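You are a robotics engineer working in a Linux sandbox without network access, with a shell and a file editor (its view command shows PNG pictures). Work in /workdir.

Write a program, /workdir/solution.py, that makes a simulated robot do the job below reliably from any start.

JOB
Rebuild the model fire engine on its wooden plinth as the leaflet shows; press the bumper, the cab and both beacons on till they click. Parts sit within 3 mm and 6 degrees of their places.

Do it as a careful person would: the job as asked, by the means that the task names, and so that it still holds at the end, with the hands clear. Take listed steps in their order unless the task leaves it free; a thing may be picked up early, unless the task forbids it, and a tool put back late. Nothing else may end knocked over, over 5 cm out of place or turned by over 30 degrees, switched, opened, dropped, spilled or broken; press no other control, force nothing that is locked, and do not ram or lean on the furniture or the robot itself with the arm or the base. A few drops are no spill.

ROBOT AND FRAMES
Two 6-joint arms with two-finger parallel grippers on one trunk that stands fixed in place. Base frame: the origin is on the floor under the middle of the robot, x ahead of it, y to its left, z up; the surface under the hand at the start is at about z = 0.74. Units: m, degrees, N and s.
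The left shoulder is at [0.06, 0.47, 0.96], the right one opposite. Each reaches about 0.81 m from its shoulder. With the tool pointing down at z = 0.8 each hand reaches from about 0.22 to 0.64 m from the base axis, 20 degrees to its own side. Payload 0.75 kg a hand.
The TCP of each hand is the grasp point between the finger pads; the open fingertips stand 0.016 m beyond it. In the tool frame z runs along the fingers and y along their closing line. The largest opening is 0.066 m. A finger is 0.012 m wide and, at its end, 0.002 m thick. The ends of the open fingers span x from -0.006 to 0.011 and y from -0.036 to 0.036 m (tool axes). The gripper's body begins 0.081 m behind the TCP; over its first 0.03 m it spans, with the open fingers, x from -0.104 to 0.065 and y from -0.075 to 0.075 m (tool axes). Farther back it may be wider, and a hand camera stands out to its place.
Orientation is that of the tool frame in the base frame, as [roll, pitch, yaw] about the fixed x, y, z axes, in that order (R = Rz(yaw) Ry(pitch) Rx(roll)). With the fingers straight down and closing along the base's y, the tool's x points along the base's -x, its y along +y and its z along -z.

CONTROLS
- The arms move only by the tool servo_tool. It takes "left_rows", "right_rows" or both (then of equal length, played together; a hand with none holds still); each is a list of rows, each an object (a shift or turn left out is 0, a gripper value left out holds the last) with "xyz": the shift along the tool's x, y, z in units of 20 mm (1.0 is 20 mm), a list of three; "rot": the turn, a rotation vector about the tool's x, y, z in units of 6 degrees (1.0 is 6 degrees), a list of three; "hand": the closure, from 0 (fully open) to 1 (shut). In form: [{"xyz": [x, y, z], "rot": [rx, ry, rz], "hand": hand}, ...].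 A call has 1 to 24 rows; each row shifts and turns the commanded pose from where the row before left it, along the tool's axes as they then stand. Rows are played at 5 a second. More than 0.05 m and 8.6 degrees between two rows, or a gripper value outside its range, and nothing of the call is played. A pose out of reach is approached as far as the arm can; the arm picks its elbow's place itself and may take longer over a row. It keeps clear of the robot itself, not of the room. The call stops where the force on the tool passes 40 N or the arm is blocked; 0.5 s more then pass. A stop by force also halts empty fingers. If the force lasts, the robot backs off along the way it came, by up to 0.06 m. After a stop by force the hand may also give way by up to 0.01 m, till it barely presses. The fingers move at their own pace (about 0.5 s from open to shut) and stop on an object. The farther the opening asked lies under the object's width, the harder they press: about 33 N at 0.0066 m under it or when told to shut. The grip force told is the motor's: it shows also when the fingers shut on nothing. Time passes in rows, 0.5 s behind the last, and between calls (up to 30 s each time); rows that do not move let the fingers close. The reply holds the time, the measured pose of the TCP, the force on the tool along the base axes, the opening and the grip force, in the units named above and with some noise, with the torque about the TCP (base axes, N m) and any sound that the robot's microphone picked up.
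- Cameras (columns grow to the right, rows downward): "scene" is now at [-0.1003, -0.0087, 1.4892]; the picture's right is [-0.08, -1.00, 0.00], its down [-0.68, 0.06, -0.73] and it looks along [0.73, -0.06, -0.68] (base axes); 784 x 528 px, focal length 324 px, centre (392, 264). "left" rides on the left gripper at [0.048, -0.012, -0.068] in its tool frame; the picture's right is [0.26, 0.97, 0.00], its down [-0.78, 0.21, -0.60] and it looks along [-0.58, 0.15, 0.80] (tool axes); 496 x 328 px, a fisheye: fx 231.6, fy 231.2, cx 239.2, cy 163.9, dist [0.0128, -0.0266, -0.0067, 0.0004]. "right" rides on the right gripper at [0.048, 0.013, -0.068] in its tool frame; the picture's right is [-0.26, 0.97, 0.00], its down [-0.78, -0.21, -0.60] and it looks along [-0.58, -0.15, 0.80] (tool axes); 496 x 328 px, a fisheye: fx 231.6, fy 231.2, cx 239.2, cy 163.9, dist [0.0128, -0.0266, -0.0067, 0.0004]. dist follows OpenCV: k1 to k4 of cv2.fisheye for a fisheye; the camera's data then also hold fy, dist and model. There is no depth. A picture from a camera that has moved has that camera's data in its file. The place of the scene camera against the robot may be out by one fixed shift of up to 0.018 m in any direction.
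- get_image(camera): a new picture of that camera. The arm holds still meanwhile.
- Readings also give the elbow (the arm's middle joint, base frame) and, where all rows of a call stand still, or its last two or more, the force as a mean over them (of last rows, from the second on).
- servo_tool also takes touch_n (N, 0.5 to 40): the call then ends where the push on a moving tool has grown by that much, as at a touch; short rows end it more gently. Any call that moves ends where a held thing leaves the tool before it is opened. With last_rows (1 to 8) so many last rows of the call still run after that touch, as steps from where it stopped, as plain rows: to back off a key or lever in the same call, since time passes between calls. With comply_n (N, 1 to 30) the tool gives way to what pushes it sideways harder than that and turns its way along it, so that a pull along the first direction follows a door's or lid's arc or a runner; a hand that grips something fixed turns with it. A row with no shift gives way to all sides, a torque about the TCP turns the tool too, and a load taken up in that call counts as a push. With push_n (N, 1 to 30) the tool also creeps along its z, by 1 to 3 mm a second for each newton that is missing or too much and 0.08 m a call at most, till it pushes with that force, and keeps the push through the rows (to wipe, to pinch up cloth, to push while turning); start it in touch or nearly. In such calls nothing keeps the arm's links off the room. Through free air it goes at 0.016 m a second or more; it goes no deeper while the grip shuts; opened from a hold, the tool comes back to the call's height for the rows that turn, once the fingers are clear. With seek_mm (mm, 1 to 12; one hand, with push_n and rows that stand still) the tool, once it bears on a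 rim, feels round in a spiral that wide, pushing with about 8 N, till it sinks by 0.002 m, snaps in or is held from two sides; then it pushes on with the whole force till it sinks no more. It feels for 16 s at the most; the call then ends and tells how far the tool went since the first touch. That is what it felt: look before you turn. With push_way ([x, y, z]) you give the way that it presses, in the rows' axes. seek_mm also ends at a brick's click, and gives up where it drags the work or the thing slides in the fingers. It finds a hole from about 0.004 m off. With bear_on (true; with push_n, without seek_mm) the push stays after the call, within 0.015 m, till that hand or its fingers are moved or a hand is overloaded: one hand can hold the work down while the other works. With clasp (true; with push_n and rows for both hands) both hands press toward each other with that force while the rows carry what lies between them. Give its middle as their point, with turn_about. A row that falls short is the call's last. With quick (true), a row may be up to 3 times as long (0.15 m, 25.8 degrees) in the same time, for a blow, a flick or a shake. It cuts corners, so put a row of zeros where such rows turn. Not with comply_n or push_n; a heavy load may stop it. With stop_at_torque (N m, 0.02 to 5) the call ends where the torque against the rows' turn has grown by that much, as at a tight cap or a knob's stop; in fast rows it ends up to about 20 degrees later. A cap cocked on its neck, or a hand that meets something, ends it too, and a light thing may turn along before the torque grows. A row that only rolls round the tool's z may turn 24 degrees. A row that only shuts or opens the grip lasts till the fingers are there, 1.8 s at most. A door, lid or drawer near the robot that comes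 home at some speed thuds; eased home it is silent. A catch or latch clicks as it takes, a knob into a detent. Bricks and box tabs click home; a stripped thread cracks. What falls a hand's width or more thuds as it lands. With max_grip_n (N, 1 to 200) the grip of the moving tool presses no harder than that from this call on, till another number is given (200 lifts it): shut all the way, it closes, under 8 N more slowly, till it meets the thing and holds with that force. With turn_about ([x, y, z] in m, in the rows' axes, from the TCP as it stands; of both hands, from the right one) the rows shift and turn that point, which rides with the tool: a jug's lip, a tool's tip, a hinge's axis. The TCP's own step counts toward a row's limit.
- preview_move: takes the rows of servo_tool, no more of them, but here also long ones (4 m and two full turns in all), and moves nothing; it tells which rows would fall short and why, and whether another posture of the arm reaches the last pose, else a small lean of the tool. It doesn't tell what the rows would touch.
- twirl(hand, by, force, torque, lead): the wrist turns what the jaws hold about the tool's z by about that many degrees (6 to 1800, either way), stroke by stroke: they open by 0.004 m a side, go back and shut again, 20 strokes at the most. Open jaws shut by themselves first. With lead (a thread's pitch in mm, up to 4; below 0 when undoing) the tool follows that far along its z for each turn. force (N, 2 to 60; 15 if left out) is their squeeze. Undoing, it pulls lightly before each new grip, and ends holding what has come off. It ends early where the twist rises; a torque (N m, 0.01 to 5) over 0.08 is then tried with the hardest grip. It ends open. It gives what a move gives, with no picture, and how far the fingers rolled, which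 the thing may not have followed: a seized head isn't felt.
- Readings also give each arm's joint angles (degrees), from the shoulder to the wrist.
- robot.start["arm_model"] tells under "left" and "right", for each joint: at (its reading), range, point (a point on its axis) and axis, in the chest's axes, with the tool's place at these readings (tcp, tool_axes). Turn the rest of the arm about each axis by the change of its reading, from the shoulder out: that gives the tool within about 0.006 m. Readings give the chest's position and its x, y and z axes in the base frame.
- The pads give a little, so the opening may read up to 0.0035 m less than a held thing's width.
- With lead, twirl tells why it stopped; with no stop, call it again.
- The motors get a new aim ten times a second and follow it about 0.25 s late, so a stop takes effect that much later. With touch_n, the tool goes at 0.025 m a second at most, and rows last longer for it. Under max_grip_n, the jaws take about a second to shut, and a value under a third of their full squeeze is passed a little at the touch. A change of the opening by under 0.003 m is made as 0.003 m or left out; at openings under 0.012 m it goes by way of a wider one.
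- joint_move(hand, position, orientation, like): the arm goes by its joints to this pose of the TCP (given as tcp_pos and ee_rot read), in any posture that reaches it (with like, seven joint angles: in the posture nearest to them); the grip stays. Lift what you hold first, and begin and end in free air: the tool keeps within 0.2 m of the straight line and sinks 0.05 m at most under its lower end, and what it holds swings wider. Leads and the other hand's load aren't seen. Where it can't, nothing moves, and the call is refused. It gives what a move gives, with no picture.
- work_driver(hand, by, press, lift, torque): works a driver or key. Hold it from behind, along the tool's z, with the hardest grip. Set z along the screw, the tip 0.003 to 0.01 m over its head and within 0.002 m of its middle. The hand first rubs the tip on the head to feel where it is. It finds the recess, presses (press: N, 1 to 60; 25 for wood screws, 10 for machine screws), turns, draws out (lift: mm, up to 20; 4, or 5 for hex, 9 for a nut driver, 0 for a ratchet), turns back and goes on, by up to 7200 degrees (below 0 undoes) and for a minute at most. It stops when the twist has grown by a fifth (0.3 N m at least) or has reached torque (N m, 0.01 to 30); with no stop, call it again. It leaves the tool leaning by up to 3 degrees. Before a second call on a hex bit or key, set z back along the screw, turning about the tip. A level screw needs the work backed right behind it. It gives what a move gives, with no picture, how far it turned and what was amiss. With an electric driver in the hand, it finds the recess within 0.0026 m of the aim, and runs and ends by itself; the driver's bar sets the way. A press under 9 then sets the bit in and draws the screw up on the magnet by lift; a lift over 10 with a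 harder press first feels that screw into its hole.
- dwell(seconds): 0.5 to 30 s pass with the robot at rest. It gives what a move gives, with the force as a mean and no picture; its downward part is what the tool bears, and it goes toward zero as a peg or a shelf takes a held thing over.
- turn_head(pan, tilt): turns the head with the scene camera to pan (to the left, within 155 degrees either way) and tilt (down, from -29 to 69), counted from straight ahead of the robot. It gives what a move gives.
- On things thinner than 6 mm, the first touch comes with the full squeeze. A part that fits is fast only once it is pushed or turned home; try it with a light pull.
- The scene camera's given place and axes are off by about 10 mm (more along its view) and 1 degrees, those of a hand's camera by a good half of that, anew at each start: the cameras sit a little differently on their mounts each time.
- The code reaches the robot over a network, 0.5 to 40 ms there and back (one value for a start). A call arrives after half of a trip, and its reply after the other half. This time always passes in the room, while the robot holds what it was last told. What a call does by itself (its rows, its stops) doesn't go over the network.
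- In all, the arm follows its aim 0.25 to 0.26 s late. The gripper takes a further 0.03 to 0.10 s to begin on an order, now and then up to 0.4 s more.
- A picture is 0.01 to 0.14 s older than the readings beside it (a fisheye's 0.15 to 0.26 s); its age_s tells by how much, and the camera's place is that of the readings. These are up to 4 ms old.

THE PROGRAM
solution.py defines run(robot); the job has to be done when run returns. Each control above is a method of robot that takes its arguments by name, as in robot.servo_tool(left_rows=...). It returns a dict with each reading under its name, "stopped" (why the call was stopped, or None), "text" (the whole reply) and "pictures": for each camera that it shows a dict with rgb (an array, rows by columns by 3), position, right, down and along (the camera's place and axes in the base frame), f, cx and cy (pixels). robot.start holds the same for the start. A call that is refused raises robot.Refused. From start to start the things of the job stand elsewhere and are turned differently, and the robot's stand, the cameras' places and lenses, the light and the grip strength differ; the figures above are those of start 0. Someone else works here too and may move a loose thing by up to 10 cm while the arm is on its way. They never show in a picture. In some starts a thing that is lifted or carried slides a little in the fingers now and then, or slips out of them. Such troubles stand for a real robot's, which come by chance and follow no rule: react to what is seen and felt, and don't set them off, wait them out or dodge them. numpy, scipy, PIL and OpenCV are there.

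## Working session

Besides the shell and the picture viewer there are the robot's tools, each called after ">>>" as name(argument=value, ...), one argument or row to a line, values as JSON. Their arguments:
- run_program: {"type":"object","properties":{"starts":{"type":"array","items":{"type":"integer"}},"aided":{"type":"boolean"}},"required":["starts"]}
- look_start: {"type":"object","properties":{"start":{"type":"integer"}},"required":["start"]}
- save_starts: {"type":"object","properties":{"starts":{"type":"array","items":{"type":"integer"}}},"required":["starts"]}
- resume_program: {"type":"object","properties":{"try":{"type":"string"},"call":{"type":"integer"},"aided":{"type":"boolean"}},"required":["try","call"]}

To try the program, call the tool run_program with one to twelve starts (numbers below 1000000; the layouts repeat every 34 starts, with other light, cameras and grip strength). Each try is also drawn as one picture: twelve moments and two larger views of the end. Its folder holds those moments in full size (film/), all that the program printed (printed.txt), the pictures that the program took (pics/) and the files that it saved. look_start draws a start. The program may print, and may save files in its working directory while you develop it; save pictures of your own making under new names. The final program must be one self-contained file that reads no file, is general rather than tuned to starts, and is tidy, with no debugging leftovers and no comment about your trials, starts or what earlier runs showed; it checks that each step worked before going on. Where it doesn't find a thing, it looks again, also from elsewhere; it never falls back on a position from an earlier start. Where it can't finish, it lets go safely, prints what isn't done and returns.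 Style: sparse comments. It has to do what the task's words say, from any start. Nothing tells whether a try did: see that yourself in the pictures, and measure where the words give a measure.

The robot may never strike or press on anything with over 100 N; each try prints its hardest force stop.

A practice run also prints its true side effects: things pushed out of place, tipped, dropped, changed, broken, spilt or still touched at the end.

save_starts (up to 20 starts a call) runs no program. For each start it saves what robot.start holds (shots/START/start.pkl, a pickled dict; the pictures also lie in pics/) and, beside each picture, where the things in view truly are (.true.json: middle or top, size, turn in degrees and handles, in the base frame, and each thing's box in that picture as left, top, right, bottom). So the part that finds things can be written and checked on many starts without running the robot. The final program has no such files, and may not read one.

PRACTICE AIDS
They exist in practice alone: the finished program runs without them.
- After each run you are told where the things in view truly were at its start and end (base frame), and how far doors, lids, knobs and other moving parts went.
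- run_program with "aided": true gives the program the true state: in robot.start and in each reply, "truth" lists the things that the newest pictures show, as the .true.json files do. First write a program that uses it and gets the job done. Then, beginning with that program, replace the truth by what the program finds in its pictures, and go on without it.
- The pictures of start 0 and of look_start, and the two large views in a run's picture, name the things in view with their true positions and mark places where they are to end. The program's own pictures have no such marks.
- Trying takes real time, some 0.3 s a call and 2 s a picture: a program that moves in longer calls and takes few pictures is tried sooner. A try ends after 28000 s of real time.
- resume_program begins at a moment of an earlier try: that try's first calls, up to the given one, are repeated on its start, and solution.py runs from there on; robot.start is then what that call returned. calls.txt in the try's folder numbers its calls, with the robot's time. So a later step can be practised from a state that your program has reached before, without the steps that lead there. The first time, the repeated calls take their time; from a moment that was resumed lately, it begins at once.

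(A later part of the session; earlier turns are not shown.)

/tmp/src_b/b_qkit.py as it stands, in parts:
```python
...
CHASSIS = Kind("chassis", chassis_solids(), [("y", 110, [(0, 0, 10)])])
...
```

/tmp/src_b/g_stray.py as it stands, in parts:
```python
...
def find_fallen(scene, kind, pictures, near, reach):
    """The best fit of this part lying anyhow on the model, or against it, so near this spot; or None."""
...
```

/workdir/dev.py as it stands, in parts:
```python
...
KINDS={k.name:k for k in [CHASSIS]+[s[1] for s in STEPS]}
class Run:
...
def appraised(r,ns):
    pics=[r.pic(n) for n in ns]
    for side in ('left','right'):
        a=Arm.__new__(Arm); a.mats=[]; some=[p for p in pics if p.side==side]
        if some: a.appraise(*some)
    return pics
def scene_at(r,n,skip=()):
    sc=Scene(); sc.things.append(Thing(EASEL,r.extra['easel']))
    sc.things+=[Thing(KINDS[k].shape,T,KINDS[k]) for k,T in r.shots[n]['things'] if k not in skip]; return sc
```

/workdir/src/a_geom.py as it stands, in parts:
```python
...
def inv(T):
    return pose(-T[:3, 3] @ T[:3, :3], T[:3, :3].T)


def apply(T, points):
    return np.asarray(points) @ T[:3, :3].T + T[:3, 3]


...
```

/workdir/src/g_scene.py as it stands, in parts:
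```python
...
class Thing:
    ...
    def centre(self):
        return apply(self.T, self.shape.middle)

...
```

```bash
cd /workdir; cat src/f_find.py; cat sv.py
```

```text
# Telling the parts from the table

# How each paint looks beside the mat, in shade and in light: log red / green, log blue / green, log brightness.
LOOKS = {
    RED: [(1.3, 0.0, -0.75, 0.5, 0.1, 0.35), (2.0, 0.08, -0.45, 0.45, 0.1, 0.3)],
    AMBER: [(0.95, -1.0, -0.2, 0.3, 0.45, 0.25), (0.82, -0.7, 0.3, 0.2, 0.3, 0.25)],
    YELLOW: [(0.55, -0.9, -0.3, 0.2, 0.35, 0.3), (0.52, -0.55, 0.35, 0.15, 0.25, 0.3)],
    BRASS: [(0.1, -0.7, -0.65, 0.18, 0.35, 0.35), (0.47, -0.5, 0.05, 0.12, 0.3, 0.35)],
    CHROME: [(0.1, 0.02, -0.3, 0.15, 0.04, 0.3), (0.34, 0.09, 0.45, 0.04, 0.035, 0.35)],
    GREY: [(0.3, 0.06, -0.05, 0.07, 0.03, 0.3), (0.35, 0.1, 0.75, 0.025, 0.02, 0.2)],
    WHITE: [(0.28, 0.03, 0.05, 0.08, 0.03, 0.3), (0.37, 0.08, 0.92, 0.025, 0.02, 0.12)],
    CREAM: [(0.39, 0.0, 0.35, 0.07, 0.05, 0.3), (0.42, -0.05, 0.82, 0.03, 0.035, 0.15)],
    BLACK: [(0.35, 0.07, -0.8, 0.15, 0.06, 0.35), (0.37, 0.12, -0.35, 0.04, 0.04, 0.2)],
    SEAT: [(0.62, -0.18, -0.35, 0.12, 0.08, 0.3), (0.61, -0.14, 0.09, 0.05, 0.05, 0.2)],
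    WOOD: [(0.45, -0.1, -0.8, 0.15, 0.12, 0.3), (0.58, 0.0, -0.2, 0.07, 0.04, 0.25)],
    GLASS: [(0.5, 0.0, -0.8, 0.4, 0.15, 0.4), (1.1, 0.0, -0.7, 0.5, 0.15, 0.4)],
    MAT: [(0.0, 0.0, -0.25, 0.035, 0.025, 0.2), (0.01, 0.0, 0.03, 0.04, 0.02, 0.12)],
    TOP: [(0.395, 0.015, 0.55, 0.022, 0.018, 0.2), (0.39, 0.03, 0.8, 0.018, 0.013, 0.1)],
}
FIELD = np.array([[-184.0, -530], [400, 530]])
ANY, CELL = MAT, 2.0


def ground(xy):
    return np.where((np.abs(xy[..., :2]) < BOARD).all(-1), 0.0, TABLE)


def tints(pic):
    log = np.log(blur(pic.rgb, 0.8) + 10)
    return np.stack([log[..., 0] - log[..., 1], log[..., 2] - log[..., 1], log.mean(2)], 2)


def likelihood(paint, colour):
    looks = np.array(LOOKS[paint], np.float32)
    return sum((1 + (((colour - m[:3]) / m[3:]) ** 2).sum(-1) / 6) ** -4.5 / m[3:].prod() for m in looks)


def paint_evidence(pic):
    """For each pixel, from -1 to 1, how much more it looks like each paint (last: any) than like the bare table."""
    colour = (tints(pic) - pic.mat).astype(np.float32)
    on_board, on_table = pic.on_level(pic.pixels), pic.on_level(pic.pixels, TABLE)
    board = (np.abs(on_board[..., :2]) < BOARD).all(2)
    table = ~board & (np.abs(on_table[..., :2]) > BOARD).any(2) & ((on_table[..., :2] > FIELD[0]) & (on_table[..., :2] < FIELD[1])).all(2)
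    board, table = grown(board, -2) & pic.free, grown(table, -2) & pic.free
    inner = grown(table, -2).astype(np.float32)

    def smoothed(image, sigma):
        return blur(image * inner[..., None], sigma) / (blur(inner, sigma)[..., None] + 1e-6)

    evidence = np.zeros((*board.shape, ANY + 1), np.float16)
    for region, paint in ((board, MAT), (table, TOP)):
        c, detail = colour[region], 0.0
        if paint == TOP and len(c) > 2000:
            c = c - np.clip(np.median(c, 0) - LOOKS[TOP][1][:3], -0.04, 0.04)
            detail = smoothed(np.abs(smoothed(colour, 0.6) - smoothed(colour, 3)), 1.2)[region]
            detail = np.linalg.norm(detail / (np.median(detail, 0) + [0.001, 0.001, 0.004]), axis=1, keepdims=True)
            detail = np.clip(3 * (detail - 2.5), 0, 8) * inner[region, None]
        likely = np.stack([likelihood(p, c) for p in range(ANY)], 1)
        best = likely.max(1, keepdims=True)
        thing = np.tanh((np.log((0.3 * best + 0.3) / likelihood(paint, c)[:, None]) + detail) / 4)
        match = np.c_[np.sqrt(likely / best), np.ones(len(c))]
        evidence[region] = np.where(thing > 0, thing * (0.15 + 0.85 * match), thing)
    return evidence


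def evidence_at(pic, points, paints):
    uv = np.rint(pic.project(points)).astype(int)
    u, v = np.clip(uv[..., 0], 0, pic.free.shape[1] - 1), np.clip(uv[..., 1], 0, pic.free.shape[0] - 1)
    shown = pic.free[v, u]
    if pic.depth is not None:
        shown &= np.linalg.norm(points - pic.T[:3, 3], axis=-1) < pic.depth[v, u] + 1.5
    return pic.evidence[v, u, paints].astype(np.float32) * shown


def sharpness(pic, points):
    """How much a picture counts at these points: more the nearer and the steeper."""
    sight = pic.T[:3, 3] - points
    distance = np.linalg.norm(sight, axis=-1)
    return np.minimum(200 / distance, 1.5) ** 2 * np.clip(sight[..., 2] / distance, 0, 1)


def plan_view(pictures):
    """A map of the table: its cells, the evidence of a thing on each, and how well each was seen."""
    xy = np.stack(np.meshgrid(*(np.arange(*FIELD[:, j], CELL) for j in (0, 1)), indexing="ij"), 2)
    cells = np.dstack([xy, ground(xy) + 5])
    total, seen = np.zeros((2, *xy.shape[:2]))
    for pic in pictures:
        evidence = evidence_at(pic, cells, ANY)
        weight = sharpness(pic, cells) * (evidence != 0)
        total, seen = total + weight * evidence, seen + weight
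    return cells, total / (seen + 0.1), seen


def blobs(pictures):
    """The cells of each patch of the table on which something lies."""
    cells, evidence, _ = plan_view(pictures)
    count, labels = cv2.connectedComponents(grown(blur(evidence, 0.7) > 0.2, 1).astype(np.uint8))
    return [cells[labels == k] for k in range(1, count) if np.maximum(evidence[labels == k], 0).sum() * CELL ** 2 > 25]


def best_views(pictures, points, most=4):
    worth = [(sharpness(pic, points) * pic.shows(pic.project(points))).mean() for pic in pictures]
    return [pictures[i] for i in np.argsort(worth)[::-1][:most] if worth[i] > 0.15 * max(worth)]


def search(kind, pictures, centre, reach):
    """Tries every rest, turn and shift of a part near the centre. Gives the peaks, best first, as (score, pose)."""
    shape, level = kind.shape, float(ground(centre))
    cell = CELL if shape.radius < 25 else 2 * CELL
    n = int(reach / cell)
    side = n + int((2 * shape.radius + 10) / cell)
    steps = np.arange(-side, side + 1) * cell
    flat = np.stack(np.meshgrid(centre[0] + steps, centre[1] + steps, level + 8, indexing="ij"), 3)[:, :, 0]
    paints, views = kind.paints, []
    for pic in pictures:
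        maps = np.zeros((ANY, len(steps), len(steps)), np.float32)
        maps[paints] = evidence_at(pic, flat[None], paints[:, None, None]) * sharpness(pic, np.r_[centre, level])
        views.append((pic.T[:3, 3], np.lib.stride_tricks.sliding_window_view(maps, (2 * n + 1,) * 2, (1, 2))))
    peaks = []
    for R in kind.rests:
        fold = len(kind.spins) if abs(R[2, 2]) > 0.9 else 1
        count = int(np.ceil(max(0.7 * shape.radius, 16) / fold))
        tries = []
        for yaw in np.arange(count) * 2 * np.pi / fold / count:
            T = pose([*centre, level + np.abs(R[2]) @ shape.size / 2], rz(yaw) @ R) @ pose(-shape.middle)
            scores = 0
            for eye, windows in views:
                points, paint, area = shape.aspect(T, eye, 80)
                d = apply(T, points) - eye
                xy = eye[:2] - centre + d[:, :2] * ((level + 8 - eye[2]) / np.minimum(d[:, 2:], -1))
                i, j = np.rint(xy / cell + side - n).astype(int).clip(0, 2 * (side - n)).T
                scores = scores + area * windows[paint, i, j].sum(0)
            shift = (np.array(divmod(scores.argmax(), 2 * n + 1)) - n) * cell
            tries.append((scores.max(), pose([*shift, 0]) @ T))
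        near = range(-max(count * fold // 12, 1), max(count * fold // 12, 1) + 1)
        peaks += [t for k, t in enumerate(tries) if t[0] >= max(tries[(k + d) % count][0] for d in near)]
    return sorted(peaks, key=lambda peak: -peak[0])


def colour_score(shape, poses, pictures):
    """For poses that lie close together: the area that looks like the shape, less what doesn't, and the area in sight."""
    score = area = np.zeros(len(poses))
    for pic in pictures:
        points, paints, each = shape.aspect(poses[0], pic.T[:3, 3], 400)
        evidence = evidence_at(pic, np.array([apply(T, points) for T in poses]), paints)
        weight = each * sharpness(pic, apply(poses[0], shape.middle))
        score, area = score + weight * evidence.sum(1), area + weight * (evidence != 0).sum(1)
    return score, area


def red_match(shape, T, pictures):
    """How well the shape's red falls where the pictures are red."""
    rows = []
    for pic in pictures:
        points, paints, _ = shape.aspect(T, pic.T[:3, 3], 400)
        uv = pic.project(apply(T, points))
        r, g, _ = sample(pic.smooth, uv).T
        weight = pic.shows(uv) * sharpness(pic, apply(T, shape.middle))
        rows.append(np.c_[paints == RED, np.maximum(r - 1.2 * g, 0) / (r + g + 20), weight + 1e-9])
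    rows = np.vstack(rows)
    cov = np.cov(rows[:, :2].T, aweights=rows[:, 2]) + np.diag([0.005, 0.0003])
    return cov[0, 1] / np.sqrt(cov[0, 0] * cov[1, 1])


def climb(shape, T, pictures):
    """Shifts and turns a lying shape to where its colours suit best."""
    for step in (4, 2, 1) if shape.radius > 25 else (1,):
        moves = step * np.vstack([np.zeros(6), *(s * np.diag([1, 1, 0, 0, 0, 1 / shape.radius])[[0, 1, 5]] for s in (1, -1))])
        for _ in range(6):
            tries = [nudge(T @ pose(shape.middle), move) @ pose(-shape.middle) for move in moves]
            best = colour_score(shape, tries, pictures)[0].argmax()
            T = tries[best]
            if best == 0:
                break
    return T
# salvage offline: sv.py run kind x y z reach n n n ... ; shows evidence and the fit
from dev import *
import dev
from mfit import wire
if os.environ.get('V'): dev.note=print
r=Run(sys.argv[1].replace('_','_start')); kind=KINDS[sys.argv[2]]; near=np.array(sys.argv[3:6],float); ns=list(map(int,sys.argv[7:]))
sc=scene_at(r,ns[0]); pics=appraised(r,ns)
t=time.time(); th=find_fallen(sc,kind,pics,near,float(sys.argv[6])); print('%.1fs'%(time.time()-t))
if th: print(th.centre,th.T[2,:3],'merit %.2f lead %.2f share %.2f score %.0f area %.0f'%(th.merit,th.lead,th.share,th.score,th.area)); near=th.centre
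S=int(max(30,kind.shape.radius*2.2)); rows=[]
for p in pics[-5:]:
    v=sc.against(p); u,w=np.clip(p.project(near).astype(int),0,[495,327]); k=300/(2*S)
    im=cv2.resize((255*np.clip(p.rgb/255*1.15,0,1)**.7).astype(np.uint8),None,fx=4,fy=4,interpolation=cv2.INTER_CUBIC)
    if th: im=wire(p,kind.shape,th.T,4,im=im)
    e=np.dstack([np.clip(128+127*v.evidence[...,q],0,255)*v.free for q in (list(kind.paints)*3)[:3]]).astype(np.uint8)
    crop=lambda a,m: cv2.resize(np.pad(a,((m*S,m*S),(m*S,m*S),(0,0)))[m*w:m*(w+2*S),m*u:m*(u+2*S)],(300,300),interpolation=cv2.INTER_AREA)
    rows.append(np.vstack([crop(im,4),crop(e,1)]))
cv2.imwrite('v/a.png',np.hstack(rows)[:,:,::-1])
```

```bash
cd /workdir; ps aux | grep reg.py | head; cat /tmp/reg_a.txt; cat reg.py; ls runs | wc -l
```

```text
agent    14421  0.0  0.0   4320  2628 ?        S    05:10   0:00 grep reg.py
031_start129 18s missing [] doubt 4 []
031_start130 14s missing ['panel'] doubt 3 ['turret e93 m1.66 l0.22']
# regression of the ground finder on the survey pictures: reg.py SRC run...
import sys,glob,os
SRC=sys.argv.pop(1)
exec(open('/workdir/dev.py').read().replace('/workdir/src',SRC))
for d in sys.argv[1:]:
    r=Run(d); cs=pickle.load(open(r.d+'/ckpt.pkl','rb'))[1]; c=cs[min(cs)]
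    notes=open(r.d+'/notes.txt').read(); call=int(notes[notes.index('] find ')-5:notes.index('] find ')].split('[')[-1])
    ns=[n for n,x in r.shots.items() if x['call']<=call and x['opening']>60]
    pics=appraised(r,ns); sc=Scene(); sc.things.append(Thing(EASEL,r.extra['easel']))
    true=[(k,T) for k,T in c['things'] if k]
    t0=time.time(); sc.detect([CHASSIS],pics); found=sc.detect(PARTS,pics); out=[]; good=[]
    for t in found:
        T=min((T for k,T in true if k==t.kind.name),key=lambda T:np.linalg.norm(T[:3,3]-t.T[:3,3])); e=np.linalg.norm(apply(T-t.T,t.shape.middle))
        if e>4 or t.kind.differ(t.T,T): out.append('%s e%.0f%s m%.2f l%.2f'%(t.kind.name,e,'T'*int(t.kind.differ(t.T,T)),t.merit,t.lead))
        else: good.append(t)
    print(d[-12:],'%.0fs'%(time.time()-t0),'missing',[k.name for k in sc.missing(PARTS)],'doubt',sum(t.doubtful for t in good),out,flush=True)
108
```

```bash
cd /workdir; V=1 ./py sv.py 038_147 panel 75 145 46 32 56 57 58 59 60 2>&1 | tail -14
```

```text
      try [ 75.5 145.2  46.2] [ 0.07 -0.01  1.  ] [-0.01 -1.  ] score 725 area 4054 share 0.63 red 0.60 gap 0.0
      try [ 75.6 144.4  46. ] [-0.08  0.02  1.  ] [0.03 1.  ] score 215 area 4058 share 0.62 red 0.33 gap -0.5
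      try [ 75.5 145.6  46.8] [-0.06  0.06  1.  ] [0.09 0.99] score 96 area 4014 share 0.55 red 0.36 gap -0.4
      try [ 76.1 145.5  47.2] [0.17 0.06 0.98] [ 0.06 -0.98] score 499 area 4252 share 0.55 red 0.53 gap -0.3
      try [ 75.7 145.   52. ] [0.46 0.07 0.89] [-0.22 -0.86] score -318 area 3775 share 0.40 red 0.21 gap 3.7
      try [ 74.8 148.2  48.2] [ 0.03 -0.12  0.99] [-0.16 -0.99] score 237 area 3688 share 0.48 red 0.41 gap -1.5
      try [ 75.6 144.4  45.8] [ 0.11 -0.02  0.99] [-0.03 -0.99] score 720 area 4081 share 0.63 red 0.59 gap -0.9
      try [ 76.3 147.2  48.1] [-0.09 -0.11  0.99] [-0.13  0.99] score -32 area 4017 share 0.54 red 0.40 gap -0.5
      try [ 74.7 149.9  49.4] [0.03 0.21 0.98] [ 0.29 -0.96] score -296 area 4224 share 0.46 red 0.30 gap -1.5
      try [ 81.8 140.7  43.3] [0.19 0.17 0.97] [ 0.18 -0.97] score 151 area 3581 share 0.46 red 0.17 gap -1.9
5.3s
[ 75.5  145.21  46.21] [ 0.07 -0.01  1.  ] merit 0.80 lead 0.30 share 0.63 score 725 area 4054
```

View /workdir/v/a.png

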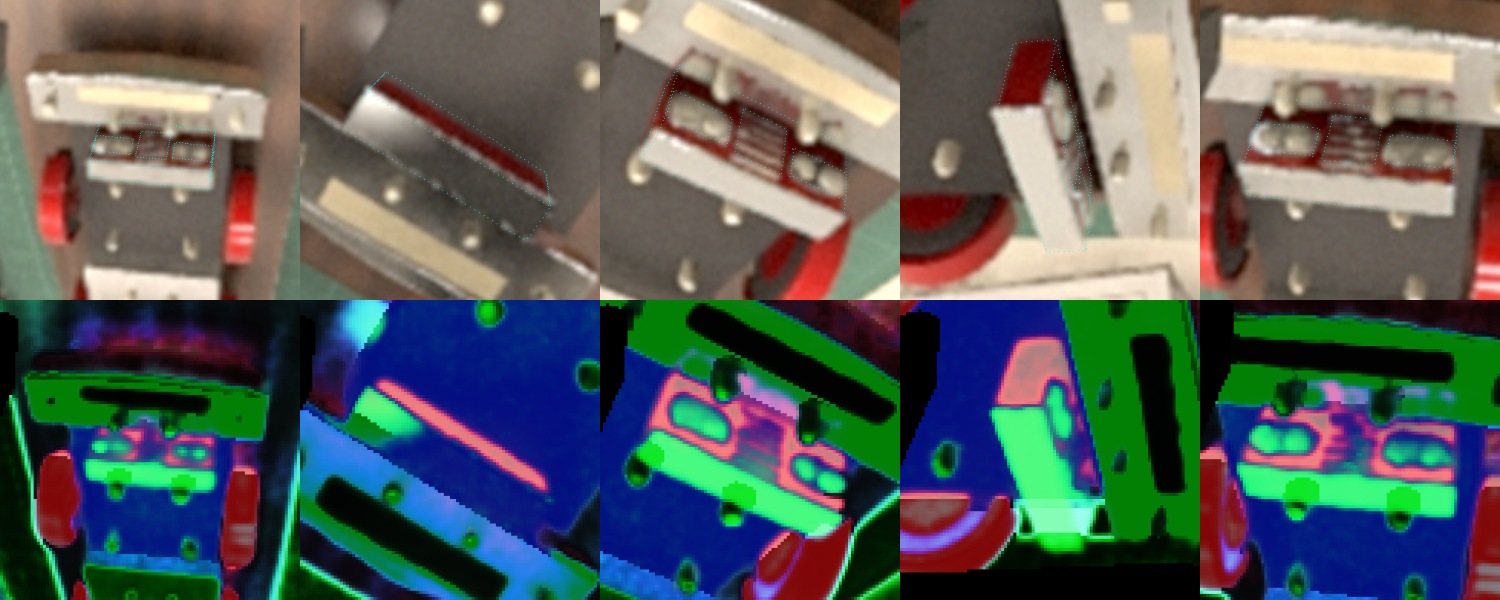

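```bash
cd /workdir; grep -h -E "SALVAGE|DROP" runs/038_start14[789]/notes.txt runs/038_start150/notes.txt | cut -c1-200; grep -n "def scene_at" -A16 dev.py; cat src/y2.py
```

```text
[282] DROP headlight panel 46.95504001921385 [  1.66 -12.99]
[300]    SALVAGE panel [53, 54, 55, 56] (([ 75.76, 145.38,  45.84]), ([0.01, 0.  , 1.  ]), (0.7859810626564272), (0.053152887435493325))
[314]    SALVAGE closer panel [57, 58, 59, 60] (([ 75.17, 145.75,  46.44]), ([0.02, 0.  , 1.  ]), (0.786153140303537), (0.25063063905435246))
[365]    SALVAGE panel [70, 71, 72, 73] None
[479]    SALVAGE panel [98, 99, 100, 101] None
[585]    SALVAGE panel [126, 127, 128, 129] None
[302] DROP siren 15.589467782321954 [-4.14 -0.39]
[320]    SALVAGE siren [58, 59, 60, 61] (([42.2 , 77.67, 55.32]), ([ 0.8 , -0.6 ,  0.05]), (0.32112117883770097), (0.010568223565614765))
[365]    SALVAGE siren [71, 72, 73, 74] None
[469]    SALVAGE siren [99, 100, 101, 102] None
[580]    SALVAGE siren [127, 128, 129, 130] None
[225] DROP bumper 61.84859806363835 [ 2.37 -0.21]
[374] DROP siren 50.32768810689852 [-3.07 20.75]
[390]    SALVAGE siren [69, 70, 71, 72] (([ 37.58, 184.9 ,  28.87]), ([-0.  , -0.32,  0.95]), (1.0488434068667012), (0.0011838490709289665))
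[404]    SALVAGE closer siren [73, 74, 75, 76] (([ 39.05, 185.01,  27.75]), ([0.01, 0.02, 1.  ]), (1.1179328975991387), (0.39435628502774495))
[545] DROP bell 35.38313888602168 [-8.84  0.88]
[1027] DROP right beacon 30.633830977624843 [-4.39 -5.6 ]
43:def scene_at(r,n,skip=()):
44-    sc=Scene(); sc.things.append(Thing(EASEL,r.extra['easel']))
45-    sc.things+=[Thing(KINDS[k].shape,T,KINDS[k]) for k,T in r.shots[n]['things'] if k not in skip]; return sc
# chaos: let each part fall once near its seat
DONE=set(); RNG=np.random.default_rng(); DROPS=[]
_insert=Builder.insert
def insert(self,arm,step,goal):
    if step[0] in DONE or RNG.random()>CHANCE: return _insert(self,arm,step,goal)
    DONE.add(step[0])
    for _ in range(20):
        h=RNG.uniform(12,65); d=RNG.normal(0,3+h/6,2); tool=pose((*d,h))@goal@inv(arm.load.place)
        if arm.strain(tool)<np.inf and arm.room(tool)>4: break
    arm.travel(tool); load=arm.load; arm.load=None; arm.grip(min(arm.width+8,OPEN)); arm.glide([backed(arm.tool,45)],pace=15); arm.grip(0); arm.load=load
    note('DROP',step[0],h,d); raise Trouble('the %s slipped out'%step[0])
Builder.insert=insert
_salvage=Bench.salvage
def salvage(self,kinds,along):
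    n=self.robot.n; things=[(t.kind.name,t.T) for t in self.scene.things if t.kind]; was=list(self.scene.things); _salvage(self,kinds,along)
    tr={k.name:[t for nm,t in self.robot.truth.items() if nm.startswith(NAMES[next(s[0] for s in STEPS if s[1] is k)].rstrip(' 01'))] for k in kinds}
    for k,ts in tr.items(): note('   TRUE',k,[(apply(self.W,np.array(t['centre'])*1000).round(1),t.get('tilt',0)) for t in ts])
    DROPS.append(dict(kinds=[k.name for k in kinds],along=along,pics=list(range(n+1,self.robot.n+1)),things=things,truth=tr,found=[(t.kind.name,t.T) for t in self.scene.things if t not in was]))
    pickle.dump(DROPS,open('drops.pkl','wb'))
Bench.salvage=salvage
CHANCE=0.5
```

```bash
cd /workdir; cat src/i_plan.py; cat src/e_load.py
```

```text
# Choosing hands, grasps and places to regrip

DETOUR = 5.0


class Plan:
    """One transfer: the part is taken at 'spin' of its pose and set down at 'goal', its seat or a spot on the mat."""

    def __init__(self, cost, arm, grasp, width, opening, spin=np.eye(4), goal=None, final=False):
        self.cost, self.arm, self.grasp, self.width, self.opening = cost, arm, grasp, width, opening
        self.spin, self.goal, self.final = spin, goal, final


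def backed(tool, by):
    """The tool drawn up and off what lies between its fingers."""
    return pose(tool[:3, 3] + by * unit(UP - tool[2, 1] * tool[:3, 1]), tool[:3, :3])


def hold_strains(arm, tools):
    steep = (tools[..., 2, 2] < -0.5) & (np.abs(tools[..., 2, 1]) < 0.5)
    strains = np.full(steep.shape, np.inf)
    if steep.any():
        tools = tools[steep]
        glance = np.arccos(0.58 * tools[:, 2, 0] - 0.81 * tools[:, 2, 2]) / DEG
        strains[steep] = ((arm.strain(tools) + arm.strain(tools + pose(UP * 35) - np.eye(4))) / 2
                          + (np.maximum(glance - 50, 0) / 20) ** 2)
    return strains


def crowding(scene, thing, T, grasp, opening, least):
    """A cost for how near the hand comes to other things on its way down to this grasp."""
    tool, gap = T @ grasp, np.inf
    for dz in (0, 10, 24, 50):
        hand = backed(tool, dz)
        gap = min(gap, scene.hand_gap(hand, opening, [thing], 5) - min(dz / 10, 2))
        if gap < least or dz < 20 and min(gap_between(BODY, hand, thing.shape, T, 8) - 4, *(
                gap_between(FINGER, F, thing.shape, T, 8) for F in finger_poses(hand, opening))) < min(least, 0.8):
            return np.inf
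    return 0.3 * max(3 - gap, 0) ** 2


def best_opening(scene, thing, T, grasp, width, margin=None):
    """The cost of the room that the hand has at this grasp, and how wide to open. Setting down needs only a margin."""
    found = (np.inf, OPEN)
    if scene.gap(BODY, T @ grasp, [thing], 5) < 4 + min(margin or 0, 0):
        return found
    for penalty, opening, least in [(0, width + 5, margin)] if margin else [
            (0, max(width + 16, 32), 1.2), (0.7, width + 8, 1.0), (2, width + 5, 0.4)]:
        if penalty < found[0] and opening < OPEN + 8:
            opening = min(opening, OPEN)
            found = min(found, (penalty + crowding(scene, thing, T, grasp, opening, least), opening))
    return found


def cheapest(costs, check, effort):
    """The index with the least cost once check(index) has added its (cost, opening), that cost and that opening."""
    costs, openings = costs.copy(), {}
    while len(openings) < effort and costs.min() < np.inf:
        index = np.unravel_index(costs.argmin(), costs.shape)
        if index in openings:
            return index, costs[index], openings[index]
        extra, openings[index] = check(*index)
        costs[index] += extra
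    return None


def free_spots(scene, thing, count):
    """Places on the mat with room around them, well apart."""
    spots = np.array([(x, y, 5) for x in range(-120, 121, 20) for y in range(-380, 381, 20)], float)
    room = (BOARD + 25 - np.abs(spots[:, :2])).min(1)
    for other in scene.things[1:]:
        if other is not thing:
            room = np.minimum(room, other.shape.distance(apply(inv(other.T), spots), 80))
    chosen = []
    for k in range(count):
        chosen.append(spots[(room - k % 2 * 0.4 * np.abs(spots[:, 1] - scene.midline)).argmax()])
        room = np.where(np.linalg.norm(spots - chosen[-1], axis=1) < 200 / count ** 0.5, -1e3, room)
    return chosen


def lay(shape, up, spots, fold=1):
    """Poses on the mat, at each spot and turned all ways, in which this direction of the shape points up."""
    height = shape.middle @ up - (shape.corners @ up).min()
    poses = [pose([*spot[:2], height], rz(yaw) @ tilt_to(up)) @ pose(-shape.middle)
             for spot in spots for yaw in np.arange(0, 360 / fold, 20) * DEG]
    return [T for T in poses if (np.abs(apply(T, shape.corners)[:, :2]) < BOARD - 5).all()]


def reachable_seat(arms, scene, thing, seat):
    """The seat, tipped toward the robot if no hand can hold the part there upright."""
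    kind = thing.kind
    for tip in (0, 4, 8, 12):
        T = nudge(seat, np.array([0, 0, 0.2 * tip, 0, -tip * DEG, 0]))
        costs = np.array([hold_strains(arm, (T @ kind.spins)[:, None] @ kind.grasps) for arm in arms])
        if cheapest(costs, lambda a, s, g: best_opening(scene, thing, T @ kind.spins[s], kind.grasps[g], kind.widths[g], 0.2), 300):
            return T
    return None


def unwanted(arms, grasps, T, shunned):
    """A cost for grasps that are like those that have failed on this part."""
    costs = np.zeros((len(arms), len(grasps)))
    for arm, tool in shunned:
        costs[arms.index(arm)] += 3.0 * (np.abs(T @ grasps - tool)[:, :3, :3].max((1, 2)) < 0.3)
    return costs


@functools.cache
def turning_grasps(kind, up):
    """Grasps on a toppled part, their widths, and the cost of the best way to turn it over without meeting the mat."""
    grasps, widths, poor = kind.slanted(np.array(up))
    costs = np.full(len(grasps), np.inf)
    for _, held, cost in kind.turnings(np.array(up))[1:]:
        axes, heights = held @ grasps[:, :3, :3], grasps[:, :3, 3] @ held - (kind.shape.corners @ held).min()
        axes[:, 1] = -np.abs(axes[:, 1])
        gaps = heights + np.minimum((axes @ FINGER.corners.T).min(1) + axes[:, 1] * (widths + 5) / 2, (axes @ BODY.corners.T).min(1) - 4)
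        costs = np.where(gaps > -0.5, np.minimum(costs, cost + 2 * (1 + axes[:, 2]) + 0.3 * np.maximum(4 - gaps, 0) ** 2), costs)
    return grasps, widths, poor + costs


def plan_fetch(arms, scene, thing, shunned=()):
    """A hold by which a toppled part can be turned over, else a slanted one that brings it nearer; or None."""
    up = upper_side(thing.T)
    for phase in range(-1 if up[2] < 1 else 0, 12):
        grasps, widths, costs = turning_grasps(thing.kind, tuple(up)) if phase < 0 else thing.kind.slanted(up, phase)
        costs = costs + unwanted(arms, grasps, thing.T, shunned) + [hold_strains(arm, thing.T @ grasps) for arm in arms]
        if found := cheapest(costs, lambda a, g: best_opening(scene, thing, thing.T, grasps[g], widths[g]), 12000):
            (a, g), cost, opening = found
            return Plan(cost, arms[a], grasps[g], widths[g], opening)
    return None


def plan_laying(arms, scene, holder):
    """Where to lay the held part so that it comes to lie better than it did, or at least no worse; or None."""
    load, grasp = holder.load, inv(holder.load.place)
    kind, spots = load.thing.kind, free_spots(scene, load.thing, 12)
    ways = [(up, T, cost) for up, held, cost in kind.turnings(upper_side(load.origin)) for T in lay(kind.shape, held, spots)]
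    ups, poses, costs = (np.array(column) for column in zip(*ways))

    def check(i):
        gap = scene.hand_gap(poses[i] @ grasp, load.width + 5, [load.thing], 4)
        if gap < -1.5 or scene.gap(kind.shape, raised(poses[i], 4), [load.thing, scene.board]) < 10:
            return np.inf, OPEN
        onward = 0
        if ups[i, 2] < 1:
            grasps, _, turning = turning_grasps(kind, tuple(ups[i]))
            T = pose(poses[i, :3, 3], tilt_to(poses[i, :3, :3] @ ups[i]) @ poses[i, :3, :3])
            onward = min(*((turning + hold_strains(arm, T @ grasps)).min() for arm in arms), 50) / 2
        return 0.3 * (4 - gap) ** 2 + onward, OPEN

    found = cheapest(costs + holder.strain(poses @ grasp, 0.3) + holder.strain(poses @ grasp + pose(UP * 35) - np.eye(4), 0), check, 9000)
    return found and Plan(found[1], holder, grasp, load.width, OPEN, goal=poses[found[0]])


def touches(spot):
    """Tool poses from all round whose closed fingertips touch this spot, and the point of the tool that does."""
    ways = [rz(toward) @ ry(np.pi - lean) @ rz(spin) for toward in np.arange(-80, 81, 20) * DEG
            for lean in np.arange(0, 50, 6) * DEG for spin in np.arange(0, 360, 15) * DEG]
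    tips = np.array([(3.9 - np.clip(50 * R[2, 0], -5, 5), -np.clip(50 * R[2, 1], -1.5, 1.5), 16) for R in ways])
    return np.array([pose(spot, R) @ pose(-tip) for R, tip in zip(ways, tips)]), tips


def touch_strains(arm, tools):
    return arm.strain(tools, 2) + arm.strain(tools + pose(UP * 25) - np.eye(4), 2)


def plan_transfer(arms, scene, thing, seat, shunned=(), holder=None, direct=True, spots=6):
    """The first transfer of the easiest way to bring an upright part to its seat, or None.

    Every hold starts with its strain as its cost, and is checked for room only when the best way uses it.
    """
    kind, openings = thing.kind, {}
    if upper_side(holder.load.origin if holder else thing.T)[2] < 1:
        return None
    stops = [thing.T, seat] + lay(thing.shape, UP, free_spots(scene, thing, spots), len(kind.spins))
    grasps, widths, ranks = kind.grasps, kind.widths, kind.ranks
    if holder:
        grasps, widths, ranks = np.r_[grasps, [inv(holder.load.place)]], np.r_[widths, holder.load.width], np.r_[ranks, 0]
    costs = np.array([[hold_strains(arm, (T @ kind.spins)[:, None] @ grasps) for arm in arms] for T in stops])
    costs[1] += 0.5 * costs[1] + 0.5 * ranks
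    costs[0] += 0.3 * ranks + np.stack([unwanted(arms, grasps, thing.T @ spin, shunned) for spin in kind.spins], 1)
    costs[2:] *= 0.6
    if holder:
        hold = (0, arms.index(holder), 0, len(grasps) - 1)
        costs[0], costs[hold], openings[hold] = np.inf, 0, OPEN
    best = costs.min(2)
    while len(openings) < 900:
        first, second = ((best[end] + best[1:]).reshape(len(stops) - 1, -1) for end in (0, 1))
        total = first.min(1) + np.r_[0 if direct else np.inf, second[1:].min(1) + DETOUR]
        k = int(total.argmin())
        if total[k] == np.inf:
            break
        (a, g), (b, h) = (divmod(int(leg[k].argmin()), len(grasps)) for leg in (first, second))
        holds = [(0, a, g), (k + 1, a, g)] + [(1, b, h), (k + 1, b, h)] * bool(k)
        holds = [(stop, i, int(costs[stop, i, :, j].argmin()), j) for stop, i, j in holds]
        unchecked = sorted(hold for hold in holds if hold not in openings)
        if not unchecked:
            return Plan(total[k], arms[a], grasps[g], widths[g], openings[holds[0]],
                        kind.spins[holds[0][2]], stops[k + 1] @ kind.spins[holds[1][2]], k == 0)
        stop, _, spin, g = hold = unchecked[0]
        T = stops[stop] @ kind.spins[spin]
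        if stop > 1 and scene.gap(thing.shape, T, [thing, scene.board], 8) < 7:
            costs[stop] = np.inf
        else:
            margins = (-3, -0.5) if holder and g == len(grasps) - 1 else (None, 0.2)
            extra, openings[hold] = best_opening(scene, thing, T, grasps[g], widths[g], margins[stop == 1])
            costs[hold] += extra
        best[stop] = costs[stop].min(1)
    return plan_transfer(arms, scene, thing, seat, shunned, holder, direct, 24) if spots < 24 and best[0].min() < np.inf else None


def texture(pic):
    """At each pixel, the run of the edge there and the slope of the brightness."""
    g = np.log(blur(pic.rgb, 0.8) + 20)
    gx, gy = (cv2.Sobel(g, cv2.CV_32F, *d, scale=1 / 8) for d in ((1, 0), (0, 1)))
    xx, yy, xy = (gx * gx).sum(2), (gy * gy).sum(2), (gx * gy).sum(2)
    norm = xx + yy + 0.03 ** 2
    slopes = [d.sum(2) * np.sqrt(norm / 3) for d in (gx, gy)]
    return np.dstack([xx - yy, 2 * xy, *slopes]) * (pic.free / norm)[..., None]


class Load:
    """A part in a hand, and how it looked when it was gripped. Its pictures are seen from the tool's frame."""

    def __init__(self, thing, place, width, pic):
        self.thing, self.place, self.width, self.origin = thing, place, width, thing.T
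        marks, cover = texture(pic), pic.covered(thing.shape.solids, place)
        marks[~grown(cover, -2), 2:] = 0
        camera = inv(place) @ pic.T
        eye, spots = camera[:3, 3], np.argwhere(grown(cover, 1) & (np.linalg.norm(marks[..., :2], axis=2) > 0.25))
        rim = thing.shape.outline(eye, 400)[0][:, :3] - eye
        apart, nearest = KDTree(unit(rim)).query(rays := pic.ray(pic.pixels[tuple(spots.T)]) @ camera[:3, :3].T)
        # Gleams wander over a glossy face, so its edges count for more.
        some = np.concatenate([i[thinned(len(i), count)] for i, count in (
            (np.flatnonzero(apart < 0.012), 300), (np.flatnonzero(apart >= 0.012), 100))])
        depths = thing.shape.cast(eye, rays[some])[0]
        depths = np.where(np.isfinite(depths), depths, np.linalg.norm(rim[nearest[some]], axis=1))
        self.points, self.marks = eye + rays[some] * depths[:, None], marks[tuple(spots[some].T)]

    def match(self, pic, image, places):
        uv = pic.project(self.points @ np.swapaxes(places[:, :3, :3], 1, 2) + places[:, None, :3, 3])
        marks = self.marks * pic.shows(pic.project(apply(self.place, self.points)))[:, None]
        return (sample(image, uv) * marks).sum((1, 2)) / max((self.marks ** 2).sum(), 1)

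    def follow(self, pic, down):
        """Finds the part anew; it may have slid or swung between the pads."""
        image, shape, view = texture(pic), self.thing.shape, [(pic, np.eye(4), [])]
        down, swing = unit(down * [1, 0, 1]), min(1 / shape.radius, 4 * DEG)
        axes = np.array([np.cross([0, 1, 0], down), down])

        def moved(place, moves):
            T = np.tile(np.eye(4), (len(moves), 1, 1))
            T[:, :3, :3] = Rotation.from_rotvec(moves[:, 2:] * [0, swing, 0]).as_matrix()
            T[:, :3, 3] = PAD + moves[:, :2] @ axes
            return T @ pose(-PAD) @ place

        def costs(places):
            T = places @ inv(self.place)
            aside, slid = axes @ (T[:, :3, :3] @ PAD + T[:, :3, 3] - PAD).T
            angle = np.abs(np.arctan2(T[:, 0, 2], T[:, 0, 0]))
            cost = 0.02 * np.abs(aside) + np.maximum(0.006 * slid, -0.02 * slid) + 0.006 * angle / swing + 0.03 * np.sqrt(angle / DEG)
            return (cost + 0.02) * np.minimum(aside ** 2 + slid ** 2 / 2 + (angle / swing) ** 2, 1)

        coarse = np.array(list(itertools.product(range(-9, 10), range(-9, 13), range(-7, 8))))
        near = np.array(list(itertools.product(np.arange(-2, 3) / 4, repeat=3)))
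        places = moved(self.place, coarse)
        soft, guesses = blur(image, 1.2), [self.place]
        merits = np.concatenate([self.match(pic, soft, some) for some in np.array_split(places, 20)]) - 0.5 * costs(places)
        for _ in range(6):
            around = moved(places[merits.argmax()], 1.5 * near)
            guesses.append(around[(self.match(pic, image, around) - costs(around)).argmax()])
            merits[np.abs(coarse - coarse[merits.argmax()]).max(1) < 2] = -np.inf
        loose = spread(np.array([2, 0.2, 2]), np.array([0.3, 4, 0.3]))
        guesses.append(fit_shape(shape, self.place, view, loose, (10, 7, 5, 3, 2))[0])
        fits = [fit_shape(shape, guess, view, spread(np.array([0.3, 0.2, 0.2]), 0.5), (3, 2)) for guess in guesses]
        matches = np.array([self.match(pic, image, moved(guess, near)).max() for guess in guesses])
        far = np.array([np.linalg.norm(apply(guess - self.place, shape.middle)) > 2 for guess in guesses])
        k = np.argmax(matches + 0.4 * np.array([fit[2] for fit in fits]) - costs(np.array(guesses)) - far * (matches < 0.4))
        note("   follow", k, "match %.2f/%.2f share %.2f/%.2f" % (matches[k], matches[0], fits[k][2], fits[0][2]))
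        self.place = fits[k][0]
```

```bash
cd /workdir; cat > /tmp/neg.py <<'E'
from dev import *
for run,ns in (('038_148',[58,59,60,61]),('037_141',None),('037_143',None)):
    r=Run(run.replace('_','_start'))
    ns=ns or sorted(r.shots)[-9:-1]
    sc=scene_at(r,ns[-1]+(1 if len(ns)>4 else 0)); pics=appraised(r,ns)
    ch=next(t for t in sc.things if t.kind is CHASSIS)
    print(run,ns,len(sc.things))
    out=[]
    for k in ('siren','bell','beacon','panel','cradle','turret','basket','ladder','locker','bumper','cover'):
        th=find_fallen(sc,KINDS[k],pics,apply(ch.T,(40 if len(ns)==4 else 0,0,30)),130)
        out.append('%s %s'%(k,th and '%.2f(%.2f,%.2f,r%.1f)'%(th.merit,th.score/max(th.area,1),th.share,th.red)))
    print('  ',', '.join(out),flush=True)
E
./py /tmp/neg.py; cat /tmp/reg_a.txt
```

```text
038_148 [58, 59, 60, 61] 18
   siren 0.59(0.37,0.32,r0.5), bell None, beacon 0.26(0.02,0.34,r0.0), panel None, cradle None, turret None, basket None, ladder None, locker 0.02(-0.17,0.26,r0.0), bumper None, cover None
037_141 [209, 210, 211, 212, 213, 214, 215, 216] 19
   siren 0.93(0.58,0.48,r-0.0), bell 0.73(0.38,0.73,r0.0), beacon None, panel 1.11(0.50,0.79,r0.0), cradle None, turret 0.45(0.25,0.30,r0.0), basket None, ladder None, locker None, bumper 0.54(0.25,0.37,r0.0), cover 0.65(0.42,0.30,r0.0)
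037_143 [165, 166, 167, 168, 169, 170, 171, 172] 19
   siren None, bell None, beacon 0.49(0.26,0.30,r0.0), panel None, cradle None, turret None, basket None, ladder None, locker None, bumper 0.34(0.10,0.31,r0.0), cover None
031_start129 18s missing [] doubt 4 []
031_start130 14s missing ['panel'] doubt 3 ['turret e93 m1.66 l0.22']
031_start131 14s missing [] doubt 3 []
031_start132 14s missing [] doubt 1 []
031_start133 13s missing [] doubt 5 []
031_start134 16s missing ['beacon'] doubt 1 []
032_start135 17s missing [] doubt 3 []
032_start142 14s missing [] doubt 3 []
032_start144 16s missing [] doubt 4 []
032_start146 16s missing ['panel', 'siren'] doubt 2 []
032_start154 16s missing ['interior'] doubt 3 []
032_start161 12s missing [] doubt 2 []
035_start136 14s missing [] doubt 2 ['cover e80 m1.60 l0.08']
```

```bash
cd /workdir; cat > /tmp/neg2.py <<'E'
from dev import *
r=Run('037_start141'); ns=sorted(r.shots)[-9:-1]
sc=scene_at(r,ns[-1]+1); pics=appraised(r,ns)
ch=next(t for t in sc.things if t.kind is CHASSIS)
for k in ('siren','bell','panel'):
    th=find_fallen(sc,KINDS[k],pics,apply(ch.T,(0,0,30)),130)
    print(k,th.centre.round(1),apply(inv(ch.T),th.centre).round(1),th.T[2,:3].round(2),th.score,th.area,[p.n for p in th.pictures])
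for t in sc.things[2:]: print(t.kind.name,apply(inv(ch.T),t.centre).round(0),end='; ')
E
./py /tmp/neg2.py
```

```text
siren [120.6  84.8  85.6] [ 59.8 -40.   85.4] [ 0.59 -0.    0.81] 454.19616959221264 784.0483622906916 [213, 212, 211]
bell [122.1  31.8  81.9] [  6.7 -39.5  81.8] [ 0.47  0.85 -0.22] 61.34345241185804 160.72067307330747 [213, 212, 211]
panel [123.2  85.5  71.3] [ 60.3 -42.5  71. ] [-0.06 -0.24  0.97] 948.1319021376314 1880.7211120809604 [213, 212, 211]
chassis [ 0. -0. 36.]; main boom [ 45.   0. 100.]; turret [130.   0.  81.]; ladder [40. 28. 71.]; bell [-164.   30.   50.]; beacon [-122.   16.   97.]; beacon [-122.  -16.   97.]; interior [-122.   -0.   53.]; siren [-164.  -30.   51.]; cab [-113.    0.   66.]; locker [ 40. -28.  71.]; basket [163.   1. 120.]; basket boom [ 62.   1. 110.]; cradle [-26.  -0.  83.]; panel [-158.    0.   52.]; bumper [-164.    0.   40.]; cover [-57.  -0.  61.]; 
```

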